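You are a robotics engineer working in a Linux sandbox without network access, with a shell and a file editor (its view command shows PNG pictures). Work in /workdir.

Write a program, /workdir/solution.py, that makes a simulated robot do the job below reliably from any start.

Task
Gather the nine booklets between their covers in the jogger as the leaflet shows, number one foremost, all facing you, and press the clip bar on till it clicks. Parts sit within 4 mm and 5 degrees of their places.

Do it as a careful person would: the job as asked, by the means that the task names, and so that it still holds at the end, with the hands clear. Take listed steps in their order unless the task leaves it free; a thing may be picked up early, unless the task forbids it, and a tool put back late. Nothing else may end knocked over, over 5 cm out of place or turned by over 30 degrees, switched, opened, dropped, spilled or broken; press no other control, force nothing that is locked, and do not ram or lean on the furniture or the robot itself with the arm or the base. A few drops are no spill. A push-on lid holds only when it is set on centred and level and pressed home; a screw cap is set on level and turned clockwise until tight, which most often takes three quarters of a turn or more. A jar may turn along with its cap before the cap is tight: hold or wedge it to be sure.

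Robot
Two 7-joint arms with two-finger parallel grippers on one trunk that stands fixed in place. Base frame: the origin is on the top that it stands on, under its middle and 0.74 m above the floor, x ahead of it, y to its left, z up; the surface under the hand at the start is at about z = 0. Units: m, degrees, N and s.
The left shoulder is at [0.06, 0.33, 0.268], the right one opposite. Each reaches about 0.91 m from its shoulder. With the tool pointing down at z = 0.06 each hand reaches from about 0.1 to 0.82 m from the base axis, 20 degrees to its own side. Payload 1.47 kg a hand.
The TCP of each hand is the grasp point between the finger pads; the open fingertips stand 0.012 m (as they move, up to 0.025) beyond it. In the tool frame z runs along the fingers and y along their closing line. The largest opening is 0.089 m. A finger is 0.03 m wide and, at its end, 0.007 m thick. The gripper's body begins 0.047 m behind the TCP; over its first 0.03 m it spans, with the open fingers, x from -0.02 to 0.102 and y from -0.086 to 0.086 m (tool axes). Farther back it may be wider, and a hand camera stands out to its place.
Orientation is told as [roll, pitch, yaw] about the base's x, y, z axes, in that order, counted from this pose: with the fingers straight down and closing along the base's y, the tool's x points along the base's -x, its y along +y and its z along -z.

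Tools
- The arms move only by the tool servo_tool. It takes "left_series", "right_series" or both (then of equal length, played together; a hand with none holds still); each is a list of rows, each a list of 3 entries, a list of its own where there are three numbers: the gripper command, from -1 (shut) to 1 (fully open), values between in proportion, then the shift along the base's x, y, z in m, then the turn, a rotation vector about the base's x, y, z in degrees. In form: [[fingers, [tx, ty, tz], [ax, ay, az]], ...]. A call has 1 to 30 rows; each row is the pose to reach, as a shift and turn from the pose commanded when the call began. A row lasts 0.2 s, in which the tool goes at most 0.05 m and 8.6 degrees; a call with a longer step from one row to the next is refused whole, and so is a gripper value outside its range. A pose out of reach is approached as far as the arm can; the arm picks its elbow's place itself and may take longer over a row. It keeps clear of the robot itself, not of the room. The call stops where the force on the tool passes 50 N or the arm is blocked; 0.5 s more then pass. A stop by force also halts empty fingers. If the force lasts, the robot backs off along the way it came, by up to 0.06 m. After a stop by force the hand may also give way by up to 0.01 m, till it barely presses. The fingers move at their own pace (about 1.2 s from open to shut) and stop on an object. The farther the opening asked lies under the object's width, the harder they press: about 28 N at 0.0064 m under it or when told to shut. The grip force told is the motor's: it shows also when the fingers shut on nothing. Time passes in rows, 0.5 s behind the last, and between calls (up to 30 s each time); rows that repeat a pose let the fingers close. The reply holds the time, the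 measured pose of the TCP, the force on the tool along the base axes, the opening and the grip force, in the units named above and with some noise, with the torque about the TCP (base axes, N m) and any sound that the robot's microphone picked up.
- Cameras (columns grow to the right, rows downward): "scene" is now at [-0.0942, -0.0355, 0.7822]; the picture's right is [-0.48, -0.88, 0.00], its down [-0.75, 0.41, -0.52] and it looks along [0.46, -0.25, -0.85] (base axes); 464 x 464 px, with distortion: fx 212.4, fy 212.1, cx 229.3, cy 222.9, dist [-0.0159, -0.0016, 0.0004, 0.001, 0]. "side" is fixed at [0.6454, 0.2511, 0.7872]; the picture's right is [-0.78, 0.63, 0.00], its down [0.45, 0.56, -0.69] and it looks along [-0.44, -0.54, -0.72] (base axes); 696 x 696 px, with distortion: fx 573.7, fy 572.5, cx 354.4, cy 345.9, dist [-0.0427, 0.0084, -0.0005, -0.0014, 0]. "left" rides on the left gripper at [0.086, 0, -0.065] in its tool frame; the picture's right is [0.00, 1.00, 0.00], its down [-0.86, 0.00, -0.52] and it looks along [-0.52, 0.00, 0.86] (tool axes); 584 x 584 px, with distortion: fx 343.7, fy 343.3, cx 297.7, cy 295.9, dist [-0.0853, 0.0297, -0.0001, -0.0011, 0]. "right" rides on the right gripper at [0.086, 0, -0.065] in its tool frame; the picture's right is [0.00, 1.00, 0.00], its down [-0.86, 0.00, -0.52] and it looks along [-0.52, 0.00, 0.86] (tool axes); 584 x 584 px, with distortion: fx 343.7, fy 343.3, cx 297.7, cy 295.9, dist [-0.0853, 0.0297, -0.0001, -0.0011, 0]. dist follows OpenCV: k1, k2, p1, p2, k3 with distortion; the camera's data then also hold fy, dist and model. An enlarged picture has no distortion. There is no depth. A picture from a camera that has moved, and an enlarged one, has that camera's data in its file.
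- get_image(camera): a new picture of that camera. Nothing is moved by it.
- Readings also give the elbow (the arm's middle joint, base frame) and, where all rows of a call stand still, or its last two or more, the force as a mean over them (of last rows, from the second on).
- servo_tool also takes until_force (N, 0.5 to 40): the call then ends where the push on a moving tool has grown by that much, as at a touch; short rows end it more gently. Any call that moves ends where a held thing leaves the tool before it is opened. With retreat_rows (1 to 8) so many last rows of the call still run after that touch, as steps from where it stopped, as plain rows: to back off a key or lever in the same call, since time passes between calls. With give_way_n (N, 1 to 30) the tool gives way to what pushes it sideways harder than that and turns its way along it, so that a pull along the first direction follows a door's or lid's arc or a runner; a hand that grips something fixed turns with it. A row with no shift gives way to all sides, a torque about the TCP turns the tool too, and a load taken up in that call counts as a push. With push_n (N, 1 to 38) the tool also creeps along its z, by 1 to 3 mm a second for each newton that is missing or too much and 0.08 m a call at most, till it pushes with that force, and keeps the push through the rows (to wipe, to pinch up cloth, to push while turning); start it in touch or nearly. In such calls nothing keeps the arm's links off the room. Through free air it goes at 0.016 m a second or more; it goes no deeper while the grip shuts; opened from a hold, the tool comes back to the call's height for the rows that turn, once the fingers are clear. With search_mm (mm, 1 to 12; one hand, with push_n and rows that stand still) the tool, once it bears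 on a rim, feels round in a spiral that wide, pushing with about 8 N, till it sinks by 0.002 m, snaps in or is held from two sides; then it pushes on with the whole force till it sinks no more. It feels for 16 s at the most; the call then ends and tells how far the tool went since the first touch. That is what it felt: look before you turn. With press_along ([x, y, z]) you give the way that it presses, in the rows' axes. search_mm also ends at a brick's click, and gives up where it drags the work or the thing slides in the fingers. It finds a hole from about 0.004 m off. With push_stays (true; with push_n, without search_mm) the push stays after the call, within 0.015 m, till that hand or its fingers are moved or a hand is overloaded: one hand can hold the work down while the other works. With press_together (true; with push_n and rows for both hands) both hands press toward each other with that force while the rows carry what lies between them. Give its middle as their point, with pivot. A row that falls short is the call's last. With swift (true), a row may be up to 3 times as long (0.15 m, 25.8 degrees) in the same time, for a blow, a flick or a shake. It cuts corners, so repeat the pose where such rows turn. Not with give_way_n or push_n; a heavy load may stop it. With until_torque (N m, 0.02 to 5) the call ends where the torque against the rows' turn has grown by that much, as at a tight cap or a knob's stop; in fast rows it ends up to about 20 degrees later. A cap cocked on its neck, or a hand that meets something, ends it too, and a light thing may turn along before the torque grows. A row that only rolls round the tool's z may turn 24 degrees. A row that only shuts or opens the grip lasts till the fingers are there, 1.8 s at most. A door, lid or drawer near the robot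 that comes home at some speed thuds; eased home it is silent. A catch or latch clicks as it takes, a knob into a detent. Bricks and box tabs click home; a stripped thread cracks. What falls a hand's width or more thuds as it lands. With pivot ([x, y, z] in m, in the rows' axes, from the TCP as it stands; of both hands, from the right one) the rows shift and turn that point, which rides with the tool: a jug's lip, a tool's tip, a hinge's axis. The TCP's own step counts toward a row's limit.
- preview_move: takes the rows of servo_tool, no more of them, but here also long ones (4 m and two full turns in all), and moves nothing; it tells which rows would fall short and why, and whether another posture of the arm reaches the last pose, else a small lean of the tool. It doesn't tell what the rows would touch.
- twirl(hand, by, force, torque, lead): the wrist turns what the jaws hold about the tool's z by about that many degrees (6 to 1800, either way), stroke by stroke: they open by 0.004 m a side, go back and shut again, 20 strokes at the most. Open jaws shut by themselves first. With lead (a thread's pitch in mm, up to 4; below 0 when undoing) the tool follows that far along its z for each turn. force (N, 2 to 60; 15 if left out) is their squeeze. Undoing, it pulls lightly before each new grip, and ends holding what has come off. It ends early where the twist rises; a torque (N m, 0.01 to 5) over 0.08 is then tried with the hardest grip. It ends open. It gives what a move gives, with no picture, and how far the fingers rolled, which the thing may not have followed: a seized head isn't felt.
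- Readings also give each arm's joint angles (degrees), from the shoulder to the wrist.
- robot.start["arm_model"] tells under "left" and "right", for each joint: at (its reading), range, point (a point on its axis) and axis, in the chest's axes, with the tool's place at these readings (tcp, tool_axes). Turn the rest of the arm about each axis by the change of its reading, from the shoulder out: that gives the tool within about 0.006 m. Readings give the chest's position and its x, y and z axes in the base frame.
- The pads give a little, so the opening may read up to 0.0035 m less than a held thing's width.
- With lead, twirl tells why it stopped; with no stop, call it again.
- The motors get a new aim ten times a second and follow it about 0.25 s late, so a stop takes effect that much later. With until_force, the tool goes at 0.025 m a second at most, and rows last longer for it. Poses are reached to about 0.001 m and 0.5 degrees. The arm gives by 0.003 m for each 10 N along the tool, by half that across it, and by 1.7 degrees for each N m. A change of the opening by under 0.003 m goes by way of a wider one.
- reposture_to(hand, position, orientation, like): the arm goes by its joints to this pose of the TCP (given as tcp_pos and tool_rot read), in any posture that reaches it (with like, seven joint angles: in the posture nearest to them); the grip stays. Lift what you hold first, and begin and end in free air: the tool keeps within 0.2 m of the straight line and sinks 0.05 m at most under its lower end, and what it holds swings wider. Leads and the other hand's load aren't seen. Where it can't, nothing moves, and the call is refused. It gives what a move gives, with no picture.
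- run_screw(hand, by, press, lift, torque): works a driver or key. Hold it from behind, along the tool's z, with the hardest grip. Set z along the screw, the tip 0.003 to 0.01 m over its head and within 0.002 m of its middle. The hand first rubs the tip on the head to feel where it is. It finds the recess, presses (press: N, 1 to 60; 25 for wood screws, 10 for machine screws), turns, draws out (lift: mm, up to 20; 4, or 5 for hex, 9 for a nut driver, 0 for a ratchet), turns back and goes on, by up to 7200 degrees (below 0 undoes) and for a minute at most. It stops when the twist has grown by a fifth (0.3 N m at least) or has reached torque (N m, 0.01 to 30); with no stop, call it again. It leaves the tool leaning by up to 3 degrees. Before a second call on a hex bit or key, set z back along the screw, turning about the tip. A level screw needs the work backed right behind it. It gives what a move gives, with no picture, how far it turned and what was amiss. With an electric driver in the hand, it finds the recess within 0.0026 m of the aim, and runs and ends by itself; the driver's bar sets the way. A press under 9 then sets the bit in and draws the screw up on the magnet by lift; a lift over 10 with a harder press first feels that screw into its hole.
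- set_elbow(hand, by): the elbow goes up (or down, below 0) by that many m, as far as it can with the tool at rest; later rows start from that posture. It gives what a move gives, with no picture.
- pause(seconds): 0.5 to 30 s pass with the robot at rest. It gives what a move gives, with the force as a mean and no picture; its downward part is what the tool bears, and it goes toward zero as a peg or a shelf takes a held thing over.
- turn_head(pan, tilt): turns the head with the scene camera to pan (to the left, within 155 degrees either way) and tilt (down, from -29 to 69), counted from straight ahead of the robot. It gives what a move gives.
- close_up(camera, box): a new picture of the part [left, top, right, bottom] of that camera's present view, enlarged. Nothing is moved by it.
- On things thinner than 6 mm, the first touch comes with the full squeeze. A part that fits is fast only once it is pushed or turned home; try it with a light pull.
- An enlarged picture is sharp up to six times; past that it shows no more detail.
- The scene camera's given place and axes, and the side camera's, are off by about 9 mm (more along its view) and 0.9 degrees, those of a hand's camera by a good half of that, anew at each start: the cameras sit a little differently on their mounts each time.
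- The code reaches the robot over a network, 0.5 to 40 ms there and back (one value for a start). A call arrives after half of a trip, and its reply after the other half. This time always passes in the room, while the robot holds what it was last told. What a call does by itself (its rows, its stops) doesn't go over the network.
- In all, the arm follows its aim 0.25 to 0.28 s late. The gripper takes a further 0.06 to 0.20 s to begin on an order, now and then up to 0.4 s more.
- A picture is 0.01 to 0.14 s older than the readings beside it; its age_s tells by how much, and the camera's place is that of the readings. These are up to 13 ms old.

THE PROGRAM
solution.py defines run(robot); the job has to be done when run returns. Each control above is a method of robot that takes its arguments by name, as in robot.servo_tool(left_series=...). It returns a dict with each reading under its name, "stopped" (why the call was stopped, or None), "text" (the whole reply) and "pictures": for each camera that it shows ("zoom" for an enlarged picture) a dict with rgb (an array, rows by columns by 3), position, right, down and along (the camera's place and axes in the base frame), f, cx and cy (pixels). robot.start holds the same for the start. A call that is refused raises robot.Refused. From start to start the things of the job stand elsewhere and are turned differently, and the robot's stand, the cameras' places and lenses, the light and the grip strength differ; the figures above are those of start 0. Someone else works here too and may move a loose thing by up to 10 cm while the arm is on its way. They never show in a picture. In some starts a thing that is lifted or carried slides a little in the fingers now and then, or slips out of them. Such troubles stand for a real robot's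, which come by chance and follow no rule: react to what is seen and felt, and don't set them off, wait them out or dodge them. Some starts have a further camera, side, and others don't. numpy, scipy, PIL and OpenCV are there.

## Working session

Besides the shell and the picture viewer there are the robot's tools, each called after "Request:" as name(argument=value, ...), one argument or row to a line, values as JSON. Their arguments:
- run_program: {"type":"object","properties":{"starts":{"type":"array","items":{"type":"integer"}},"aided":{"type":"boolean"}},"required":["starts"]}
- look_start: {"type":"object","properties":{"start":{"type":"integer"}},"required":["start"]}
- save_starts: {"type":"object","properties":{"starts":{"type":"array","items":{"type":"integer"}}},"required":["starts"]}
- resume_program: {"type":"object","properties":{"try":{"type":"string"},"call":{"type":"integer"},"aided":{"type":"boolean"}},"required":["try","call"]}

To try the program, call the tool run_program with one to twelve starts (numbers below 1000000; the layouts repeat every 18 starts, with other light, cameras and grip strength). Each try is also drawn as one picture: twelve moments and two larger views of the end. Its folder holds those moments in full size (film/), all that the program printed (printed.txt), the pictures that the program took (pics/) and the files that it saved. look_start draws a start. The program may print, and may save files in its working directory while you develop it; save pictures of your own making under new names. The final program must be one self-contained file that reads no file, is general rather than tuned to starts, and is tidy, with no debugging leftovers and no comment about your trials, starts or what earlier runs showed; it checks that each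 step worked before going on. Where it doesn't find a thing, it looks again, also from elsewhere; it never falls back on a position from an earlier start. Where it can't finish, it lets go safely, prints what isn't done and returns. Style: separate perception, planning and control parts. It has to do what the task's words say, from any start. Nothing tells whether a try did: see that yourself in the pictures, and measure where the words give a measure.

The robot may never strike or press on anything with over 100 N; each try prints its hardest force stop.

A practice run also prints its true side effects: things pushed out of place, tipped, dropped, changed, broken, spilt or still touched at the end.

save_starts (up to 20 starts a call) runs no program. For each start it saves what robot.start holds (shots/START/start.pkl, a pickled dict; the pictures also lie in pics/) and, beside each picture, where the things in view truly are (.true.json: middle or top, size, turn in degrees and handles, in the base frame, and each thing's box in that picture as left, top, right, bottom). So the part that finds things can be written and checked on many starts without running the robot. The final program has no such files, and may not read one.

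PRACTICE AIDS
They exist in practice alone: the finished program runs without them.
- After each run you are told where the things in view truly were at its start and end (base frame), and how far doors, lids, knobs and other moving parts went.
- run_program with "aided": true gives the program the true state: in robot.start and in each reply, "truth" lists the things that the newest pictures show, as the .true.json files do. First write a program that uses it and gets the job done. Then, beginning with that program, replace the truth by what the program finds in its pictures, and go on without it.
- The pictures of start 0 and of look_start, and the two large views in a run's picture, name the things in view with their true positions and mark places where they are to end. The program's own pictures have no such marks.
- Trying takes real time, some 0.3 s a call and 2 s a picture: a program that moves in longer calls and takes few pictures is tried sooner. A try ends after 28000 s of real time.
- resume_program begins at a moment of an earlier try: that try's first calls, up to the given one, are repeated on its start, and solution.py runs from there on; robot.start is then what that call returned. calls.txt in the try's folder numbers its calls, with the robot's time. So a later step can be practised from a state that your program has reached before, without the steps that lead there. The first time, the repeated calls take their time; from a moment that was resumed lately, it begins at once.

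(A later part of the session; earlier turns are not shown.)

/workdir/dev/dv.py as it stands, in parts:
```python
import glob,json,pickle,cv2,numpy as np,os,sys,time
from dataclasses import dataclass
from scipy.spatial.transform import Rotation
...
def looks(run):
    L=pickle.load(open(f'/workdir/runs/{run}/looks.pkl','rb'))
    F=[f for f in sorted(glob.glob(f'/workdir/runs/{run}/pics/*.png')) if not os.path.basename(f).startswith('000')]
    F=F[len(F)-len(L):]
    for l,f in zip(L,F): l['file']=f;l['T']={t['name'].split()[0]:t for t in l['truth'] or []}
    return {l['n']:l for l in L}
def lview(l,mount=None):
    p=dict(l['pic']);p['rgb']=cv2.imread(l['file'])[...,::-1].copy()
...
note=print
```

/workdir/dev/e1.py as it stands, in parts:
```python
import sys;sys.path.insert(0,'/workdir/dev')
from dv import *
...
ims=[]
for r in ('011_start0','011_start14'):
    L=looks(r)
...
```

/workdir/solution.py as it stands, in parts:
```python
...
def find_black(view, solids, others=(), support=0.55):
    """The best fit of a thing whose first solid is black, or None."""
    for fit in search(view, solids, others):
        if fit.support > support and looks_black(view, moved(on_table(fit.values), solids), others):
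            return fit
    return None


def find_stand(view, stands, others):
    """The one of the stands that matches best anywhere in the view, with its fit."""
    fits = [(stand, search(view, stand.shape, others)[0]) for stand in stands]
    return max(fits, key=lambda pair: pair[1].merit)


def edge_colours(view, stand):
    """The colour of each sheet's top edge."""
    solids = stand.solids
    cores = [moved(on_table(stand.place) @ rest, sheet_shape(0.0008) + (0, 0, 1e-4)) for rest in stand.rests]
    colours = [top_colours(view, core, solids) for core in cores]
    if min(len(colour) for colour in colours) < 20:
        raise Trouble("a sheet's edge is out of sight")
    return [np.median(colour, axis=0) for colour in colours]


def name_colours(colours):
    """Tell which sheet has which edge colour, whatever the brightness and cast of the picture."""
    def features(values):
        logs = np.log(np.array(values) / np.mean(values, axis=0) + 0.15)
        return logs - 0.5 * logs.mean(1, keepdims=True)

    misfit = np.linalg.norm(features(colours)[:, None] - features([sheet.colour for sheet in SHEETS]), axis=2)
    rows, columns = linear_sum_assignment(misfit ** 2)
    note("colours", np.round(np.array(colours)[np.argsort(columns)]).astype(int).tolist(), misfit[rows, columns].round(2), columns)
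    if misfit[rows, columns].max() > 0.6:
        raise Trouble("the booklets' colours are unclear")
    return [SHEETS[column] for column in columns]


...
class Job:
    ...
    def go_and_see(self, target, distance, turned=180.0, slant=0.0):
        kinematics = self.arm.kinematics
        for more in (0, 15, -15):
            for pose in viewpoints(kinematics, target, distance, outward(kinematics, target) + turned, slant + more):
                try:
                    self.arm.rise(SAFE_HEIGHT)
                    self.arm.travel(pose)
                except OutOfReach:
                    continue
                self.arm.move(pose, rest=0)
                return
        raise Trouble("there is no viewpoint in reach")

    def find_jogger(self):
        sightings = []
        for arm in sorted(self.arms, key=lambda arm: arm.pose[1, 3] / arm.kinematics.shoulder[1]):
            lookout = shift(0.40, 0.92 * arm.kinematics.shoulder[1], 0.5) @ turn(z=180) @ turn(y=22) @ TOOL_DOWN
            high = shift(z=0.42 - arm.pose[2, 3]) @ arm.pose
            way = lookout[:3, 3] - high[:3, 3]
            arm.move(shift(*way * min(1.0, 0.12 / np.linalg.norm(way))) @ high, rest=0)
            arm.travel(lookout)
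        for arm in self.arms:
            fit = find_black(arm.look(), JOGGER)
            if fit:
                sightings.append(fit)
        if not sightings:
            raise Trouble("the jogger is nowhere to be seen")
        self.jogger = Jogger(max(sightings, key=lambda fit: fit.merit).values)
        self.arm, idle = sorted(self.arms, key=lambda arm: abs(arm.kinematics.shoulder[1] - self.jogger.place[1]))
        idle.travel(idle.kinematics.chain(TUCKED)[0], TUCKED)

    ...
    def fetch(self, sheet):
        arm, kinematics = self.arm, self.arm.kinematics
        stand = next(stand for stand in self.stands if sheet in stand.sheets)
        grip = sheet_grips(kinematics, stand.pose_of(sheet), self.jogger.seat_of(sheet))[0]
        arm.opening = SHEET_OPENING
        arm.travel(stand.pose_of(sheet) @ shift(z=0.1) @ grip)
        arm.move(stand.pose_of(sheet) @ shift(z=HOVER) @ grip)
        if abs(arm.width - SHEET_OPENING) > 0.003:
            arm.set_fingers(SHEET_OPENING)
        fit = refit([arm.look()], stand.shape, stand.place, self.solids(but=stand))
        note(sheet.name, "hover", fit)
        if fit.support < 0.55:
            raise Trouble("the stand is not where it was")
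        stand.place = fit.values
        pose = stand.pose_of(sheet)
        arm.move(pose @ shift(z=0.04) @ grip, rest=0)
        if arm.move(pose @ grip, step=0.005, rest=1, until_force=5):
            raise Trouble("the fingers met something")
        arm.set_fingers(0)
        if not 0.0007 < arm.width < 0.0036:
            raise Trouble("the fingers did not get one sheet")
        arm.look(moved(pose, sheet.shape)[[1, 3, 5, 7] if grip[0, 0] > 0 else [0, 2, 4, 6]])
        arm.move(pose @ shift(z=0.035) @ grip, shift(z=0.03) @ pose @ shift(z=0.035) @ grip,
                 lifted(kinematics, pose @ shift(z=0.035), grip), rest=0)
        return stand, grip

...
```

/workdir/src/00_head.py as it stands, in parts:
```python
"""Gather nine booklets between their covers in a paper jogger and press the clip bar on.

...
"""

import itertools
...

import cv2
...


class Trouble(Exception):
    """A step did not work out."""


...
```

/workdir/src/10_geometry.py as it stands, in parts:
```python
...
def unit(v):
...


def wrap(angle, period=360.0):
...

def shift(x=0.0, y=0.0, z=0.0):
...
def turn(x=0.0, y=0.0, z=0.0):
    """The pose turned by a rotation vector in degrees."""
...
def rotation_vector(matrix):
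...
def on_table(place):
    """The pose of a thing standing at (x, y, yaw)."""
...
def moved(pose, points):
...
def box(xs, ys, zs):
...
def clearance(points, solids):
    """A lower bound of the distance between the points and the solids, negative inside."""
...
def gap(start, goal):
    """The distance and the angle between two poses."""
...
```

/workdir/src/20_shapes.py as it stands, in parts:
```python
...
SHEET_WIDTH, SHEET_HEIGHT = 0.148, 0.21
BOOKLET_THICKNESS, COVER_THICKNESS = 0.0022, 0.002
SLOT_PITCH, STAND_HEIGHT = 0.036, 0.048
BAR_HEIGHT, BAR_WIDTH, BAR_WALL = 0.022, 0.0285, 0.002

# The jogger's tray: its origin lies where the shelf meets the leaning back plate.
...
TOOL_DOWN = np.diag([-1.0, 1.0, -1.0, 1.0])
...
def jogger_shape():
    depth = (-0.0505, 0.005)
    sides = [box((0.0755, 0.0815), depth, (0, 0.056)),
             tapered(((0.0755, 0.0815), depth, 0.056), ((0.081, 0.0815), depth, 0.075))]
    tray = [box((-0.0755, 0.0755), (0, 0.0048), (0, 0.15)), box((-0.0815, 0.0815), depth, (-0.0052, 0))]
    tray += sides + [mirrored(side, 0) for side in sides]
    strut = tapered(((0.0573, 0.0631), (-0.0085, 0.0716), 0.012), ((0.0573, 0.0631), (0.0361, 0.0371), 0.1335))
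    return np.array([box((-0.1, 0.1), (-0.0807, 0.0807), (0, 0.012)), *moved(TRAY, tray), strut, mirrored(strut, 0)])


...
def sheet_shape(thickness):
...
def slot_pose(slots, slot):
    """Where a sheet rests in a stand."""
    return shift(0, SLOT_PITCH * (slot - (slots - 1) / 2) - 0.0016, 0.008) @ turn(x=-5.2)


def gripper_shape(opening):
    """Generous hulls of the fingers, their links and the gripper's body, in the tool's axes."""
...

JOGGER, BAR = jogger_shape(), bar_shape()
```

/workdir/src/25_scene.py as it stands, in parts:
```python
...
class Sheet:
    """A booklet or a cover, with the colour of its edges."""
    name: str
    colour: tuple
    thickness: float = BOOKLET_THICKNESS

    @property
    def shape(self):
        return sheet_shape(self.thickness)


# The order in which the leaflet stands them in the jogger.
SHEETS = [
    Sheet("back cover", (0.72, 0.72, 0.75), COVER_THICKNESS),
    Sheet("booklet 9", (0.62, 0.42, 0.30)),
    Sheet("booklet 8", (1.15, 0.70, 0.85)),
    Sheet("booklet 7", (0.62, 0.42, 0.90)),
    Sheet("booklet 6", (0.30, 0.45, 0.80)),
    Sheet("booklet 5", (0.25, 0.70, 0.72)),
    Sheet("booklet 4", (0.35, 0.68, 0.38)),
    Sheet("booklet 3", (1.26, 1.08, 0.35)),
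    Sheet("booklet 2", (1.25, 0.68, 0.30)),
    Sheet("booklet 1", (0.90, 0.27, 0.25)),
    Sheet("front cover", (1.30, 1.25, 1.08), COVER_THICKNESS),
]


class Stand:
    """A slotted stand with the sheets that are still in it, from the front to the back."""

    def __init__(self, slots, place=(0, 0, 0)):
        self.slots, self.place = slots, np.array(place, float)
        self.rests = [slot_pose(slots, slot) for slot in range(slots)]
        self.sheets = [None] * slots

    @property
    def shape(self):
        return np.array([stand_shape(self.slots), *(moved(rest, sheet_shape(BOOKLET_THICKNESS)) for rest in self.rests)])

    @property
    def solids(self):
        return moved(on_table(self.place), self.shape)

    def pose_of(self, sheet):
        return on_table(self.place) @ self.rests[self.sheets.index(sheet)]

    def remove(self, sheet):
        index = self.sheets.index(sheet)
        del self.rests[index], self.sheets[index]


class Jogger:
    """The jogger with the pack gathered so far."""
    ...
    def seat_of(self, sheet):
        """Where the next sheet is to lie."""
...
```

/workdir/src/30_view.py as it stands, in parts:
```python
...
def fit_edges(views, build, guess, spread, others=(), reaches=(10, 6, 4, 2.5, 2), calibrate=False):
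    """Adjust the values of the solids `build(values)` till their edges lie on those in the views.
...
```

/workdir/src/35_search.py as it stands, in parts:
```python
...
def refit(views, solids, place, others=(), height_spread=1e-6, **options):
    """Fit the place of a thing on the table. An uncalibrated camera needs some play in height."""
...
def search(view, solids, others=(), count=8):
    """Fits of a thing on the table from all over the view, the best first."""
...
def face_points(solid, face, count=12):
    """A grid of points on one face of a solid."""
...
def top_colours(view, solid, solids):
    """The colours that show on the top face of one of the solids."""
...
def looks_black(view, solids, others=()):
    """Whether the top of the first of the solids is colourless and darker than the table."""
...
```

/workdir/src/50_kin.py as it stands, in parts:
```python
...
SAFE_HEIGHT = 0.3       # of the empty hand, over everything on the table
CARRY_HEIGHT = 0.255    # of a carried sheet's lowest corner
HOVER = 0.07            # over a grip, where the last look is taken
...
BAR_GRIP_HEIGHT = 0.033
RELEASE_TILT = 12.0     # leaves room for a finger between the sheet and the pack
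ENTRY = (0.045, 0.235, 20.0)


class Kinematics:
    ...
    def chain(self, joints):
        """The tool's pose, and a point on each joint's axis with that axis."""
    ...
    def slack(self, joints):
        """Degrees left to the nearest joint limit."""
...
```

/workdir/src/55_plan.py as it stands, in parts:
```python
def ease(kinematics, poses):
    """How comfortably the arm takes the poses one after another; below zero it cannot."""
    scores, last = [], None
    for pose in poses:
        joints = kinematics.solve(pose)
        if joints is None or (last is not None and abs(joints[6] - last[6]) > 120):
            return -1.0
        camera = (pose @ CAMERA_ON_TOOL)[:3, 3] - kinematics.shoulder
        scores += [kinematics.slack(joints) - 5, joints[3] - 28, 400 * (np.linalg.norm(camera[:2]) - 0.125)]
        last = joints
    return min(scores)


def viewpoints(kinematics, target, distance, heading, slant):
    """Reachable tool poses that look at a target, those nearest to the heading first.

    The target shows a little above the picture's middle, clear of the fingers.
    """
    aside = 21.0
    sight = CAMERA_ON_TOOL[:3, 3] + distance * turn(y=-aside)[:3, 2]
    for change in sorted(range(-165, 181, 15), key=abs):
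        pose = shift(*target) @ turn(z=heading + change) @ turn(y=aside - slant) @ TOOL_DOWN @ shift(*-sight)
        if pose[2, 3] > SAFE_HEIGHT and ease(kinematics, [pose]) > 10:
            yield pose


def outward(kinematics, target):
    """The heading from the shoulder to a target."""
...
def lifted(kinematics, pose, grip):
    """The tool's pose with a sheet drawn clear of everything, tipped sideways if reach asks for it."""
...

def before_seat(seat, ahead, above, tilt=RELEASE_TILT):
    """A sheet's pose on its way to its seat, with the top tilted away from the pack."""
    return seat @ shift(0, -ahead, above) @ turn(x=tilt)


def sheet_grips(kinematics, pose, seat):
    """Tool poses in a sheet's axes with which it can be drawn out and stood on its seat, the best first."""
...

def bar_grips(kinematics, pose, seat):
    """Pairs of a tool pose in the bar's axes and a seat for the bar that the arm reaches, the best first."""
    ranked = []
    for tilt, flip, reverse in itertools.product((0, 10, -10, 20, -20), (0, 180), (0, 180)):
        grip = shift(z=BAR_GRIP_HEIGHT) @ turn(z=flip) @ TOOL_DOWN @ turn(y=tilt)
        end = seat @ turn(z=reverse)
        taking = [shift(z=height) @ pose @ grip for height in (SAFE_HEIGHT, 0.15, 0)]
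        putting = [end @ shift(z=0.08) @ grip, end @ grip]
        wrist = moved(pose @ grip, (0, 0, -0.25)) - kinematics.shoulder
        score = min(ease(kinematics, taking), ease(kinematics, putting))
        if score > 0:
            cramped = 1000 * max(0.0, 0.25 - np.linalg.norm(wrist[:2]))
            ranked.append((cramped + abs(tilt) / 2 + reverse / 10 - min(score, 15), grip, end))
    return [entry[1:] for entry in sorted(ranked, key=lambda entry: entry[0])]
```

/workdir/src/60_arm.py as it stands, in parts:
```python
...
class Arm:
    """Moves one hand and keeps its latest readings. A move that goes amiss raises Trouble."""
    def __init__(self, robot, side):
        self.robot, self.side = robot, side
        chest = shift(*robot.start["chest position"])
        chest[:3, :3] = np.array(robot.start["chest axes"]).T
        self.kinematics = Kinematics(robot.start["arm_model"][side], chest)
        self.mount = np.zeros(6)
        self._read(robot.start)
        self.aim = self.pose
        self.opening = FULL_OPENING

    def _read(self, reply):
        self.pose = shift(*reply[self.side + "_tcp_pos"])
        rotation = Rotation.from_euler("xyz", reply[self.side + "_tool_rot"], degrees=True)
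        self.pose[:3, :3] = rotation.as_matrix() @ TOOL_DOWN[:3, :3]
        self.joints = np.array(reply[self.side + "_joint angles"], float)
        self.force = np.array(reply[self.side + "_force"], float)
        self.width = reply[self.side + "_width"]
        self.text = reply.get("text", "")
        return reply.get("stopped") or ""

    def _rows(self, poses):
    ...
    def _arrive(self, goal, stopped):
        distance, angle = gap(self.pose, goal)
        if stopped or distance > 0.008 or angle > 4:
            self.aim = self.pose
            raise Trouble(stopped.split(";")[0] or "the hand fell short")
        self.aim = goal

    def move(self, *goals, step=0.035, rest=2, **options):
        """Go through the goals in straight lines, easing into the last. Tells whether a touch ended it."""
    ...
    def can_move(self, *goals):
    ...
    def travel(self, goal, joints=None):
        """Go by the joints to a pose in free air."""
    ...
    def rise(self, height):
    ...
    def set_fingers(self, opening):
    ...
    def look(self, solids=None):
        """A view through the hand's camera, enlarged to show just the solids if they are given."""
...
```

```bash
cd /workdir && python3 - <<'E'
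import re
s=open('src/25_scene.py').read()
a=s.index('SHEETS = [');b=s.index('class Stand')
s=s[:a]+'''SHEETS = [
    Sheet("back cover", (112, 114, 110), COVER_THICKNESS),
    Sheet("booklet 9", (113, 83, 56)),
    Sheet("booklet 8", (192, 123, 128)),
    Sheet("booklet 7", (98, 67, 121)),
    Sheet("booklet 6", (50, 75, 118)),
    Sheet("booklet 5", (41, 102, 92)),
    Sheet("booklet 4", (67, 120, 64)),
    Sheet("booklet 3", (190, 161, 40)),
    Sheet("booklet 2", (210, 115, 46)),
    Sheet("booklet 1", (152, 50, 42)),
    Sheet("front cover", (213, 206, 168), COVER_THICKNESS),
]


'''+s[b:]
open('src/25_scene.py','w').write(s)

s=open('src/20_shapes.py').read()
s=s.replace('''JOGGER, BAR =''','''def hand_shape(opening):
    """The gripper with its camera and the wrist."""
    return np.array([*gripper_shape(opening), box((0.02, 0.105), (-0.025, 0.025), (-0.11, -0.047)),
                     box((-0.042, 0.042), (-0.06, 0.06), (-0.22, -0.075))])


JOGGER, BAR =''').replace("@ turn(x=-5.2)","@ turn(x=-5.35)").replace("- 0.0016, 0.008)","- 0.002, 0.008)")
open('src/20_shapes.py','w').write(s)

s=open('src/60_arm.py').read()
s=s.replace('''        if stopped or distance > 0.008 or angle > 4:
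            self.aim = self.pose
            raise Trouble(stopped.split(";")[0] or "the hand fell short")
        self.aim = goal
''','''        if stopped or distance > (0.004 if "out of reach" in self.text else 0.02) or angle > 4:
            self.aim = self.pose
            raise Trouble(stopped.split(";")[0] or "the hand fell short")
        self.aim = goal
        if self.opening == 0 and not self.holding:
            raise Trouble("the fingers are empty")
''')
s=s.replace('''    def _read(self, reply):''','''    @property
    def holding(self):
        return self.opening == 0 and self.width > 0.0008

    def _read(self, reply):''')
s=s.replace('''        self.force = np.array(reply[self.side + "_force"], float)
''','')
s=s.replace('''        self.text = reply.get("text", "")
''','''        self.text = reply.get("text", "")
        self.sounds += [line for line in self.text.splitlines() if line.startswith("heard")]
''')
s=s.replace('''        self.mount = np.zeros(6)
''','''        self.mount, self.sounds = np.zeros(6), []
''')
open('src/60_arm.py','w').write(s)

s=open('src/55_plan.py').read()
s=s.replace('''        scores += [kinematics.slack(joints) - 5, joints[3] - 28, 400 * (np.linalg.norm(camera[:2]) - 0.125)]
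''','''        scores += [kinematics.slack(joints) - 3, joints[1] + 75, joints[3] - 28,
                   400 * (np.linalg.norm(camera[:2]) - 0.11)]
''')
s=s.replace("ease(kinematics, [pose]) > 10","ease(kinematics, [pose]) > 18")
a=s.index('def bar_grips')
s=s[:a]+'''def bar_grips(kinematics, pose, seat, obstacles):
    """Pairs of a tool pose in the bar's axes and a seat for the bar that the arm reaches, the best first."""
    hand = np.vstack([face_points(solid, face, 6) for solid in hand_shape(BAR_OPENING) for face in range(6)])
    ranked = []
    for tilt, flip, reverse in itertools.product((0, 10, -10, 20, -20), (0, 180), (0, 180)):
        grip = shift(z=BAR_GRIP_HEIGHT) @ turn(z=flip) @ TOOL_DOWN @ turn(y=tilt)
        end = seat @ turn(z=reverse)
        taking = [shift(z=height) @ pose @ grip for height in (SAFE_HEIGHT, 0.15, 0)]
        putting = [end @ shift(z=0.09) @ grip, end @ grip]
        score = min(ease(kinematics, taking), ease(kinematics, putting))
        if score > 0:
            wrist = moved(pose @ grip, (0, 0, -0.25)) - kinematics.shoulder
            room = min(clearance(moved(shift(z=height) @ pose @ grip, hand), obstacles) for height in (0, 0.04, 0.08))
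            cramped = 1000 * max(0.0, 0.25 - np.linalg.norm(wrist[:2])) + 5000 * max(0.0, 0.008 - room)
            ranked.append((cramped + abs(tilt) / 2 + reverse / 10 - min(score, 15), grip, end))
    return [entry[1:] for entry in sorted(ranked, key=lambda entry: entry[0])]


'''
open('src/55_plan.py','w').write(s)
s=open('src/50_kin.py').read()
s=s.replace('''ENTRY = (0.045, 0.235, 20.0)
''','''ENTRY = (0.045, 0.235, 20.0)
SHEET_OPENING, BAR_OPENING = 0.016, 0.048
''')
open('src/50_kin.py','w').write(s)
E
cat > src/40_find.py <<'E'
def find_black(view, solids, others=()):
    """The best fit of a thing whose first solid is black, or None."""
    for fit in search(view, solids, others):
        if fit.support > 0.55 and looks_black(view, moved(on_table(fit.values), solids), others):
            return fit
    return None


def best_stand(view, stands, others):
    """The one of the stands that matches best anywhere in the view, with its fit."""
    fits = [(stand, search(view, stand.shape, others)[0]) for stand in stands]
    return max(fits, key=lambda pair: pair[1].merit)


def measure_stand(view, stand, place, others):
    """Update a stand's place, and how each sheet leans in it, starting from a rough place."""
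    def rests(at):
        return [rest @ turn(x=lean) for rest, lean in zip(stand.rests, at[3:])]

    count = len(stand.rests)
    fit = fit_edges([view], lambda at: Stand(stand.slots, at[:3], rests(at)).solids, np.r_[place, np.zeros(count)],
                    np.r_[0.004, 0.004, 1, np.full(count, 0.3)], others, reaches=(6, 4, 3, 2.5, 2))
    note("stand", stand.slots, fit)
    if fit.support < 0.68:
        raise Trouble("a stand could not be made out")
    stand.place, stand.rests = fit.values[:3], rests(fit.values)


def follow_stand(view, stand, others):
    """Update a stand that may have been moved."""
    fits = [refit([view], stand.shape, stand.place, others), *search(view, stand.shape, others, count=5)]
    measure_stand(view, stand, max(fits, key=lambda fit: fit.merit).values, others)


def edge_colour(view, pose, solids=()):
    """The colour of the top edge of a sheet with this pose."""
    colours = top_colours(view, moved(pose @ shift(z=0.0002), sheet_shape(0.0007)), solids)
    if len(colours) < 20:
        raise Trouble("a sheet's edge is out of sight")
    return np.median(colours, axis=0)


def name_colours(colours):
    """Tell which sheet has which edge colour, whatever the brightness and cast of the picture."""
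    def features(values):
        logs = np.log(np.array(values) / np.mean(values, axis=0) + 0.15)
        return logs - 0.6 * logs.mean(1, keepdims=True)

    misfit = np.linalg.norm(features(colours)[:, None] - features([sheet.colour for sheet in SHEETS]), axis=2)
    rows, columns = linear_sum_assignment(misfit ** 2)
    note("colours", np.round(np.array(colours)[np.argsort(columns)]).astype(int).tolist(), misfit[rows, columns].round(2), columns)
    if misfit[rows, columns].max() > 0.45:
        raise Trouble("the booklets' colours are unclear")
    return [SHEETS[column] for column in columns]


def tint_gap(first, second):
    """How far two colours differ, brightness aside."""
    return np.linalg.norm(unit(first) - unit(second))


def fit_pose(view, solids, poses, spread, others=(), reaches=(10, 6, 4, 2.5, 2)):
    """The best pose of a thing near one of the poses, with its fit. The spread is in its own axes."""
    def posed(pose, at):
        return pose @ shift(*at[:3]) @ turn(*at[3:])

    def fitted(pose):
        fit = fit_edges([view], lambda at: moved(posed(pose, at), solids), np.zeros(6), spread, others, reaches)
        return posed(pose, fit.values), fit

    return max(map(fitted, poses), key=lambda pair: pair[1].merit)


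def slide_in_hand(view, solids, tool, grip):
    """How far a held thing has slid along its x and z and turned between the fingers."""
    pinch = tool @ np.linalg.inv(grip) @ shift(*grip[:3, 3])
    guesses = [pinch @ turn(y=angle) @ shift(z=-drop) for angle in (0, -2, 2, -4, 4, -7, 7) for drop in (0, 0.005)]
    pose, fit = fit_pose(view, solids - grip[:3, 3], guesses, (0.002, 0.001, 0.003, 0.4, 2, 0.4),
                         reaches=(24, 14, 8, 4, 2.5, 2))
    change = np.linalg.inv(pinch) @ pose
    note("slide", (change[:3, 3] * 1e3).round(1), rotation_vector(change).round(1), round(fit.support, 2), fit.count)
    if fit.support < 0.5:
        raise Trouble("what the hand holds could not be made out")
    return change[0, 3], change[2, 3], rotation_vector(change)[1]


def pose_in_jogger(view, jogger, sheet):
    """The pose of a sheet that leans on the pack, its foot perhaps not home, or None."""
    seat = jogger.seat_of(sheet)
    guesses = [seat @ shift(y=-out) @ turn(x=-np.degrees(out / (SHEET_HEIGHT if jogger.pack else PLATE_HEIGHT)))
               for out in np.arange(0, 0.045, 0.005)]
    pose, fit = fit_pose(view, sheet.shape[None], guesses, (0.002, 0.002, 0.0005, 0.6, 0.2, 0.5),
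                         moved(on_table(jogger.place), JOGGER), reaches=(4, 3, 2, 2))
    change = np.linalg.inv(seat) @ pose
    note("seat", (change[:3, 3] * 1e3).round(1), rotation_vector(change).round(1), round(fit.support, 2), fit.count)
    return pose if fit.support > 0.55 else None


E
python3 - <<'E'
s=open('/workdir/src/25_scene.py').read()
s=s.replace('''    def __init__(self, slots, place=(0, 0, 0)):
        self.slots, self.place = slots, np.array(place, float)
        self.rests = [slot_pose(slots, slot) for slot in range(slots)]
        self.sheets = [None] * slots
''','''    def __init__(self, slots, place=(0, 0, 0), rests=None):
        self.slots, self.place = slots, np.array(place, float)
        self.rests = [slot_pose(slots, slot) for slot in range(slots)] if rests is None else rests
        self.sheets = []
''')
open('/workdir/src/25_scene.py','w').write(s)
s=open('/workdir/src/20_shapes.py').read()
s=s.replace("SLOT_PITCH, STAND_HEIGHT = 0.036, 0.048\n","SLOT_PITCH, STAND_HEIGHT = 0.036, 0.048\nPLATE_HEIGHT = 0.15\n").replace("(0, 0.0048), (0, 0.15))","(0, 0.0048), (0, PLATE_HEIGHT))")
open('/workdir/src/20_shapes.py','w').write(s)
s=open('/workdir/src/55_plan.py').read()
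s=s.replace('''def before_seat(''','''def slid(grip, along, up, angle):
    """The grip after the held thing has slid and turned between the fingers."""
    return shift(*grip[:3, 3]) @ np.linalg.inv(shift(along, 0, up) @ turn(y=angle)) @ shift(*-grip[:3, 3]) @ grip


def before_seat(''')
open('/workdir/src/55_plan.py','w').write(s)
E
cat > src/70_job.py <<'E'
# --------------------------------------------------------------------------------------
# Control: the job
# --------------------------------------------------------------------------------------

TUCKED = np.array([0, -25, 0, 125, 0, 60, 0], float)


def persist(what, step, tries):
    """Try a step till it works, telling it how many tries have gone before."""
    for tried in range(tries):
        try:
            return step(tried)
        except Trouble as trouble:
            print(f"{what}: {trouble}")
    raise Trouble(f"gave up on the {what}")


class Job:
    """Looks the table over, then works with the arm that is nearer to the jogger."""

    def __init__(self, robot):
        self.arms = [Arm(robot, "left"), Arm(robot, "right")]
        self.arm = self.jogger = self.grip = self.bar_seat = None
        self.stands, self.colours, self.clipped = [], {}, False

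    def solids(self, but=None):
        return np.concatenate([thing.solids for thing in [self.jogger, *self.stands] if thing is not but])

    def go_and_see(self, target, distance, turned=180.0, slant=0.0):
        arm = self.arm
        arm.rise(SAFE_HEIGHT)
        for more in (0, 15, -15, 30, -30):
            for pose in viewpoints(arm.kinematics, target, distance, outward(arm.kinematics, target) + turned, slant + more):
                try:
                    arm.travel(pose)
                except OutOfReach:
                    continue
                arm.move(pose, rest=0)
                return
        raise Trouble("there is no viewpoint in reach")

    # Looking the table over

    def find_jogger(self, tried):
        ahead, inward, pitch = ((0.40, 0, 22), (0.45, 0.12, 22), (0.40, 0.06, 8))[tried % 3]
        for arm in sorted(self.arms, key=lambda arm: arm.pose[1, 3] / arm.kinematics.shoulder[1]):
            side = np.sign(arm.kinematics.shoulder[1])
            lookout = shift(ahead, side * (0.3 - inward), 0.5) @ turn(z=180) @ turn(y=pitch) @ TOOL_DOWN
            if arm.pose[2, 3] < 0.42:
                high = shift(z=0.42 - arm.pose[2, 3]) @ arm.pose
                way = lookout[:3, 3] - high[:3, 3]
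                arm.move(shift(*way * min(1.0, 0.12 / np.linalg.norm(way))) @ high, rest=0)
            arm.travel(lookout)
        fits = [fit for arm in self.arms if (fit := find_black(arm.look(), JOGGER))]
        note("sightings", fits)
        if not fits:
            raise Trouble("it is not in sight")
        self.jogger = Jogger(max(fits, key=lambda fit: fit.merit).values)
        self.arm, idle = sorted(self.arms, key=lambda arm: abs(arm.kinematics.shoulder[1] - self.jogger.place[1]))
        idle.travel(idle.kinematics.chain(TUCKED)[0], TUCKED)
        self.measure_jogger()

    def measure_jogger(self):
        """Look at the jogger from all round, which also tells how the camera sits on the hand."""
        views = []
        for distance, turned, slant in ((0.3, 270, 18), (0.3, 90, 18), (0.33, 0, 21), (0.42, 180, 5)):
            self.go_and_see((*self.jogger.place[:2], 0.09), distance, turned, slant)
            views.append(self.arm.look(self.jogger.solids))
        fit = refit(views, JOGGER, self.jogger.place, reaches=(28, 18, 12, 8, 5, 3, 2, 2), calibrate=True)
        note("jogger", fit, self.arm.mount)
        if fit.support < 0.55:
            self.arm.mount[:] = 0
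            raise Trouble("it could not be measured")
        self.jogger.place = fit.values

    def find_stands(self, tried):
        self.stands, missing, colours = [], [Stand(5), Stand(6)], []
        self.go_and_see((*self.jogger.place[:2], 0.0), 0.64, 180 + 90 * tried)
        overview = self.arm.look()
        while missing:
            _, fit = best_stand(overview, missing, self.solids())
            self.go_and_see((*fit.values[:2], 0.2), 0.3 + 0.03 * tried, 180 + 90 * tried)
            stand, fit = best_stand(self.arm.look(), missing, self.solids())
            view = self.arm.look(moved(on_table(fit.values), stand.shape))
            measure_stand(view, stand, fit.values, self.solids())
            colours += [edge_colour(view, on_table(stand.place) @ rest, stand.solids) for rest in stand.rests]
            missing.remove(stand)
            self.stands.append(stand)
        self.colours = dict(zip(name_colours(colours), colours))
        names = iter(self.colours)
        for stand in self.stands:
            stand.sheets = [next(names) for _ in stand.rests]

    # Gathering the sheets

    def check_colour(self, view, sheet, pose, solids=()):
        note("tint", round(tint_gap(edge_colour(view, pose, solids), self.colours[sheet]), 3))
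        if tint_gap(edge_colour(view, pose, solids), self.colours[sheet]) > 0.13:
            raise Trouble("it is not where it should be")

    def hover_over(self, stand, sheet):
        arm, pose = self.arm, stand.pose_of(sheet)
        for grip in sheet_grips(arm.kinematics, pose, self.jogger.seat_of(sheet)):
            try:
                arm.travel(pose @ shift(z=0.1) @ grip)
            except OutOfReach:
                continue
            if arm.can_move(pose @ grip):
                arm.move(pose @ shift(z=HOVER) @ grip)
                return grip
        raise Trouble("it is out of reach")

    def take(self, sheet, tried):
        arm = self.arm
        stand = next(stand for stand in self.stands if sheet in stand.sheets)
        if arm.opening != SHEET_OPENING:
            arm.set_fingers(SHEET_OPENING)
        if tried:
            self.go_and_see((*stand.place[:2], 0.2), 0.33, 120 + 60 * tried)
            follow_stand(arm.look(), stand, self.solids(but=stand))
        self.grip = self.hover_over(stand, sheet)
        follow_stand(view := arm.look(), stand, self.solids(but=stand))
        pose = stand.pose_of(sheet)
        distance, angle = gap(pose @ shift(z=HOVER) @ self.grip, arm.aim)
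        if distance > 0.01 or angle > 4:
            raise Trouble("its stand has been moved")
        self.check_colour(view, sheet, pose, stand.solids)
        if arm.move(pose @ shift(z=0.04) @ self.grip, pose @ self.grip, step=0.005, rest=1, until_force=6):
            raise Trouble("the fingers met something")
        arm.set_fingers(0)
        if arm.width > 1.7 * sheet.thickness:
            arm.set_fingers(SHEET_OPENING)
            raise Trouble("the fingers caught more than one sheet")

    def carry(self, sheet):
        arm, seat = self.arm, self.jogger.seat_of(sheet)
        pose = arm.aim @ np.linalg.inv(self.grip)
        if moved(pose, sheet.shape)[:, 2].min() < CARRY_HEIGHT - 0.07:
            drawn = pose @ shift(z=0.035)
            arm.move(drawn @ self.grip, shift(z=0.03) @ drawn @ self.grip, lifted(arm.kinematics, drawn, self.grip), rest=0)
        arm.travel(before_seat(seat, *ENTRY) @ self.grip)
        arm.move(before_seat(seat, 0.018, 0.11) @ self.grip, rest=1)
        near_edge = sheet.shape[sheet.shape[:, 0] * self.grip[0, 0] > 0]
        view = arm.look(moved(arm.pose @ np.linalg.inv(self.grip), near_edge))
        along, _, angle = slide_in_hand(view, sheet.shape[None], arm.pose, self.grip)
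        grip = slid(self.grip, along, 0, angle)
        if abs((self.grip @ np.linalg.inv(grip))[0, 3]) > 0.003:
            note("regrip")
            self.grip = grip

    def stand_in(self, sheet):
        arm, seat, grip = self.arm, self.jogger.seat_of(sheet), self.grip
        arm.move(before_seat(seat, 0.016, 0.095) @ grip, before_seat(seat, 0.012, 0.04) @ grip,
                 before_seat(seat, 0.002, 0.022) @ grip, step=0.015, rest=0)
        height = np.inf
        for _ in range(4):
            arm.move(before_seat(seat, -0.001, -0.004) @ grip, step=0.002, until_force=4)
            last, height = height, (np.linalg.inv(seat) @ arm.pose @ np.linalg.inv(grip))[2, 3]
            note("touch", round(height * 1e3, 1))
            if height < 0.002 or last - height < 0.001:
                break
        arm.set_fingers(SHEET_OPENING)
        arm.move(before_seat(seat, 0, height + 0.018, 7) @ grip, before_seat(seat, 0, height + 0.038, 7) @ grip, step=0.005, rest=0)
        arm.move(before_seat(seat, 0, 0.09, 7) @ grip, rest=1)

    def gather(self, sheet, tried):
        note("==", sheet.name)
        if not self.arm.holding:
            self.take(sheet, tried)
        self.carry(sheet)
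        self.stand_in(sheet)

    def settle(self, sheet, tried):
        view = self.arm.look()
        pose = pose_in_jogger(view, self.jogger, sheet)
        try:
            self.check_colour(view, sheet, self.jogger.seat_of(sheet) if pose is None else pose)
        except Trouble as trouble:
            print(sheet.name, "settle", trouble)
        next(stand for stand in self.stands if sheet in stand.sheets).remove(sheet)
        self.jogger.pack.append(sheet)

    # The clip bar

    def find_bar(self):
        fit = find_black(self.arm.look(), BAR, self.solids())
        note("bar", fit)
        if fit is None:
            raise Trouble("it is not in sight")
        return on_table((*fit.values[:2], wrap(fit.values[2] + 90, 180) - 90))

    def take_bar(self, tried):
        arm = self.arm
        arm.set_fingers(BAR_OPENING)
        self.go_and_see((self.jogger.place[0] - 0.1, self.jogger.place[1], 0.0), 0.55, 180 + 70 * tried)
        pose = self.find_bar()
        for self.grip, self.bar_seat in bar_grips(arm.kinematics, pose, self.jogger.bar_seat, self.solids()):
            try:
                arm.travel(shift(z=SAFE_HEIGHT) @ pose @ self.grip)
            except OutOfReach:
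                continue
            if arm.can_move(pose @ self.grip):
                break
        else:
            raise Trouble("it is out of reach")
        note("grip", rotation_vector(self.grip @ TOOL_DOWN))
        arm.move(shift(z=HOVER) @ pose @ self.grip)
        pose = self.find_bar()
        distance, angle = gap(shift(z=HOVER) @ pose @ self.grip, arm.aim)
        if distance > 0.015 or angle > 8:
            raise Trouble("it has been moved")
        if arm.move(shift(z=0.03) @ pose @ self.grip, pose @ self.grip, step=0.005, until_force=6):
            raise Trouble("the hand met something")
        arm.set_fingers(0)
        if abs(arm.width - BAR_WIDTH) > 0.003:
            arm.set_fingers(BAR_OPENING)
            raise Trouble("the fingers did not get it across its width")

    def clip(self, tried):
        arm = self.arm
        note("== bar")
        if not arm.holding:
            self.take_bar(tried)
        seat = self.bar_seat
        arm.rise(SAFE_HEIGHT + 0.02)
        arm.travel(seat @ shift(z=0.09) @ self.grip)
        arm.move(seat @ shift(z=0.04) @ self.grip, step=0.015)
        self.grip = slid(self.grip, *slide_in_hand(arm.look(), BAR, arm.pose, self.grip))
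        arm.move(seat @ shift(z=0.028) @ self.grip, step=0.015, rest=3)
        arm.sounds.clear()
        for force in (12, 18, 25):
            arm.move(seat @ shift(z=-0.015) @ self.grip, step=0.002, until_force=force)
            note(force, ((np.linalg.inv(seat) @ arm.pose @ np.linalg.inv(self.grip))[:3, 3] * 1e3).round(1), arm.sounds)
            if any("snap" in sound or "click" in sound for sound in arm.sounds):
                break
        else:
            arm.move(seat @ shift(z=0.04) @ self.grip, step=0.005)
            raise Trouble("it did not click")
        self.clipped = True
        arm.set_fingers(BAR_OPENING)
        arm.move(seat @ shift(z=0.1) @ self.grip)
        arm.look()

    def work(self):
        persist("jogger", self.find_jogger, 3)
        persist("stands", self.find_stands, 4)
        for sheet in SHEETS:
            persist(sheet.name, partial(self.gather, sheet), 6)
            persist(sheet.name, partial(self.settle, sheet), 3)
        persist("clip bar", self.clip, 6)

    def withdraw(self):
        arm = self.arm
        if arm.holding:
            arm.move(shift(z=-arm.aim[2, 3]) @ arm.aim, step=0.02, until_force=5)
            arm.set_fingers(arm.width + 0.014)
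        arm.rise(SAFE_HEIGHT + 0.05)


def run(robot):
    job = Job(robot)
    try:
        job.work()
    except Trouble as trouble:
        print(f"Not done: {trouble}")
    job.withdraw()
E
sed -i 's/^from dataclasses import dataclass/from dataclasses import dataclass\nfrom functools import partial/' src/00_head.py; ./build.sh
cat > dev/e3.py <<'E'
import sys;sys.path.insert(0,'/workdir/dev')
from dv import *
L=looks('011_start14')
J=Jogger(np.array([0.3161,0.1615,-79.0937]))
ns=[n for n,l in L.items() if n>30 and .012<l['width']<.02]
st=[Stand(6,[0.3533,-0.1337,-121.16]),Stand(5,[0.2934,0.4346,-112.44])]
st[0].sheets=[SHEETS[i] for i in (4,9,2,0,7,5)];st[1].sheets=[SHEETS[i] for i in (6,10,1,8,3)]
for sh,a,b in zip(SHEETS,ns[::2],ns[1::2]):
    s=next(s for s in st if sh in s.sheets);v=lview(L[a]);t0=time.time()
    follow_stand(v,s,J.solids);c=edge_colour(v,s.pose_of(sh),s.solids)
    v=lview(L[b]);P=pose_in_jogger(v,J,sh);c2=edge_colour(v,P)
    print('   ',sh.name,c,c2,round(tint_gap(c,np.array(sh.colour)),3),round(tint_gap(c,c2),3),round(time.time()-t0,1))
    s.remove(sh);J.pack.append(sh)
C=np.array([s.colour for s in SHEETS],float);print(np.array([[tint_gap(a,b) for a in C] for b in C]).round(2))
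E
python3 dev/e3.py | sed 's/Fit(values=array//; s/support=\(0\...\)[0-9]*/\1/; s/  */ /g'
```

```text
1177 solution.py
stand 6 ([ 0.3533, -0.1336, -121.1056, 0.2817, 0.2209, 0.1273, -0.2866, -0.0946, -0.2204]), 0.90, count=1059)
seat [ 0.6 -0.3 0. ] [ 0. 0. -0.1] 0.72 144
 back cover [77.8755 81.583 75.7969] [80.291 84.2334 79.291 ] 0.016 0.006 0.9
stand 5 ([ 0.2935, 0.4358, -112.5709, 0.2257, -0.1327, 0.0714, -0.0438, -0.1658]), 0.93, count=868)
seat [ 0.3 -0.5 0. ] [-0. -0. -0.1] 0.87 148
 booklet 9 [68.2188 52.4395 36.25 ] [70.7178 53.5391 36.5703] 0.028 0.01 0.8
stand 6 ([ 0.3538, -0.1334, -121.1406, 0.0224, 0.0068, -0.0017, -0.058 , -0.0977]), 0.87, count=949)
seat [ 0.8 -0.3 0. ] [-0. 0. -0.1] 0.9 144
 booklet 8 [137.5903 89.0625 95.3857] [119.001 75.8955 80.9902] 0.016 0.008 0.8
stand 5 ([ 0.2931, 0.4349, -112.5909, 0.0923, 0.082 , 0.0809, 0.0983]), 0.93, count=765)
seat [0.1 0.6 0. ] [0. 0. 0.] 0.8 153
 booklet 7 [58.0801 42.3291 74.5625] [62.1875 40.7188 75.9761] 0.023 0.036 0.7
stand 6 ([ 0.3537, -0.1338, -121.1698, -0.1717, -0.2008, -0.1634, 0.0736]), 0.80, count=591)
seat [-0. -0.7 0. ] [-0.1 -0. -0.1] 0.76 143
 booklet 6 [34.6382 54.5908 87.6504] [34.3164 53.1719 90.6953] 0.022 0.027 0.7
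stand 6 ([ 0.3531, -0.1328, -121.0783, 0.0698, 0.2498, 0.0464]), 0.91, count=548)
seat [ 0.3 -0.5 0. ] [-0. -0. -0.1] 0.87 205
 booklet 5 [29.4844 74.8906 69.2563] [24.7061 68.9077 66.7656] 0.015 0.037 0.6
stand 5 ([ 0.2936, 0.4356, -112.5929, -0.2326, -0.2369, -0.2814]), 0.88, count=634)
seat [-0.4 -0.2 0. ] [-0.1 -0. -0.1] 0.85 143
 booklet 4 [44.3789 80.4297 43.9614] [31.6133 68.6118 36.5039] 0.011 0.065 0.6
stand 6 ([ 0.353 , -0.1334, -121.2318, 0.1022, -0.0329]), 0.89, count=517)
seat [ 0.4 -0.7 0. ] [-0.1 0. -0.1] 0.87 144
 booklet 3 [135.7344 118.4062 33.417 ] [137.8633 120.6992 28.7598] 0.028 0.028 0.5
stand 5 ([ 0.2933, 0.435 , -112.6011, 0.1022, 0.1205]), 0.91, count=478)
seat [-0.6 0.8 0. ] [ 0.1 -0. -0.1] 0.81 154
 booklet 2 [147.7578 84.127 38.0811] [138.2578 75.8486 23.6016] 0.035 0.073 0.5
stand 6 ([ 0.3535, -0.1339, -121.2005, -0.1888]), 0.88, count=377)
seat [-0.5 -0.4 0. ] [-0. -0. -0.1] 0.81 143
 booklet 1 [105.873 34.8457 28.8125] [95.2603 26.2578 18.4502] 0.004 0.083 0.4
stand 5 ([ 0.293 , 0.436 , -112.5822, -0.2247]), 0.85, count=349)
seat [ 0. -0.6 0. ] [-0. -0. -0.1] 0.87 145
 front cover [154.3701 153. 126.9395] [148.7529 141.6694 114.5781] 0.017 0.026 0.5
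[[0. 0.26 0.21 0.24 0.34 0.33 0.28 0.45 0.49 0.54 0.09]
 [0.26 0. 0.14 0.41 0.59 0.56 0.39 0.23 0.23 0.32 0.18]
 [0.21 0.14 0. 0.28 0.5 0.53 0.44 0.37 0.33 0.34 0.17]
 [0.24 0.41 0.28 0. 0.28 0.44 0.51 0.63 0.6 0.58 0.31]
 [0.34 0.59 0.5 0.28 0. 0.26 0.48 0.77 0.8 0.82 0.43]
 [0.33 0.56 0.53 0.44 0.26 0. 0.28 0.68 0.77 0.85 0.39]
 [0.28 0.39 0.44 0.51 0.48 0.28 0. 0.44 0.58 0.7 0.27]
 [0.45 0.23 0.37 0.63 0.77 0.68 0.44 0. 0.2 0.39 0.36]
 [0.49 0.23 0.33 0.6 0.8 0.77 0.58 0.2 0. 0.19 0.41]
 [0.54 0.32 0.34 0.58 0.82 0.85 0.7 0.39 0.19 0. 0.48]
 [0.09 0.18 0.17 0.31 0.43 0.39 0.27 0.36 0.41 0.48 0. ]]
```

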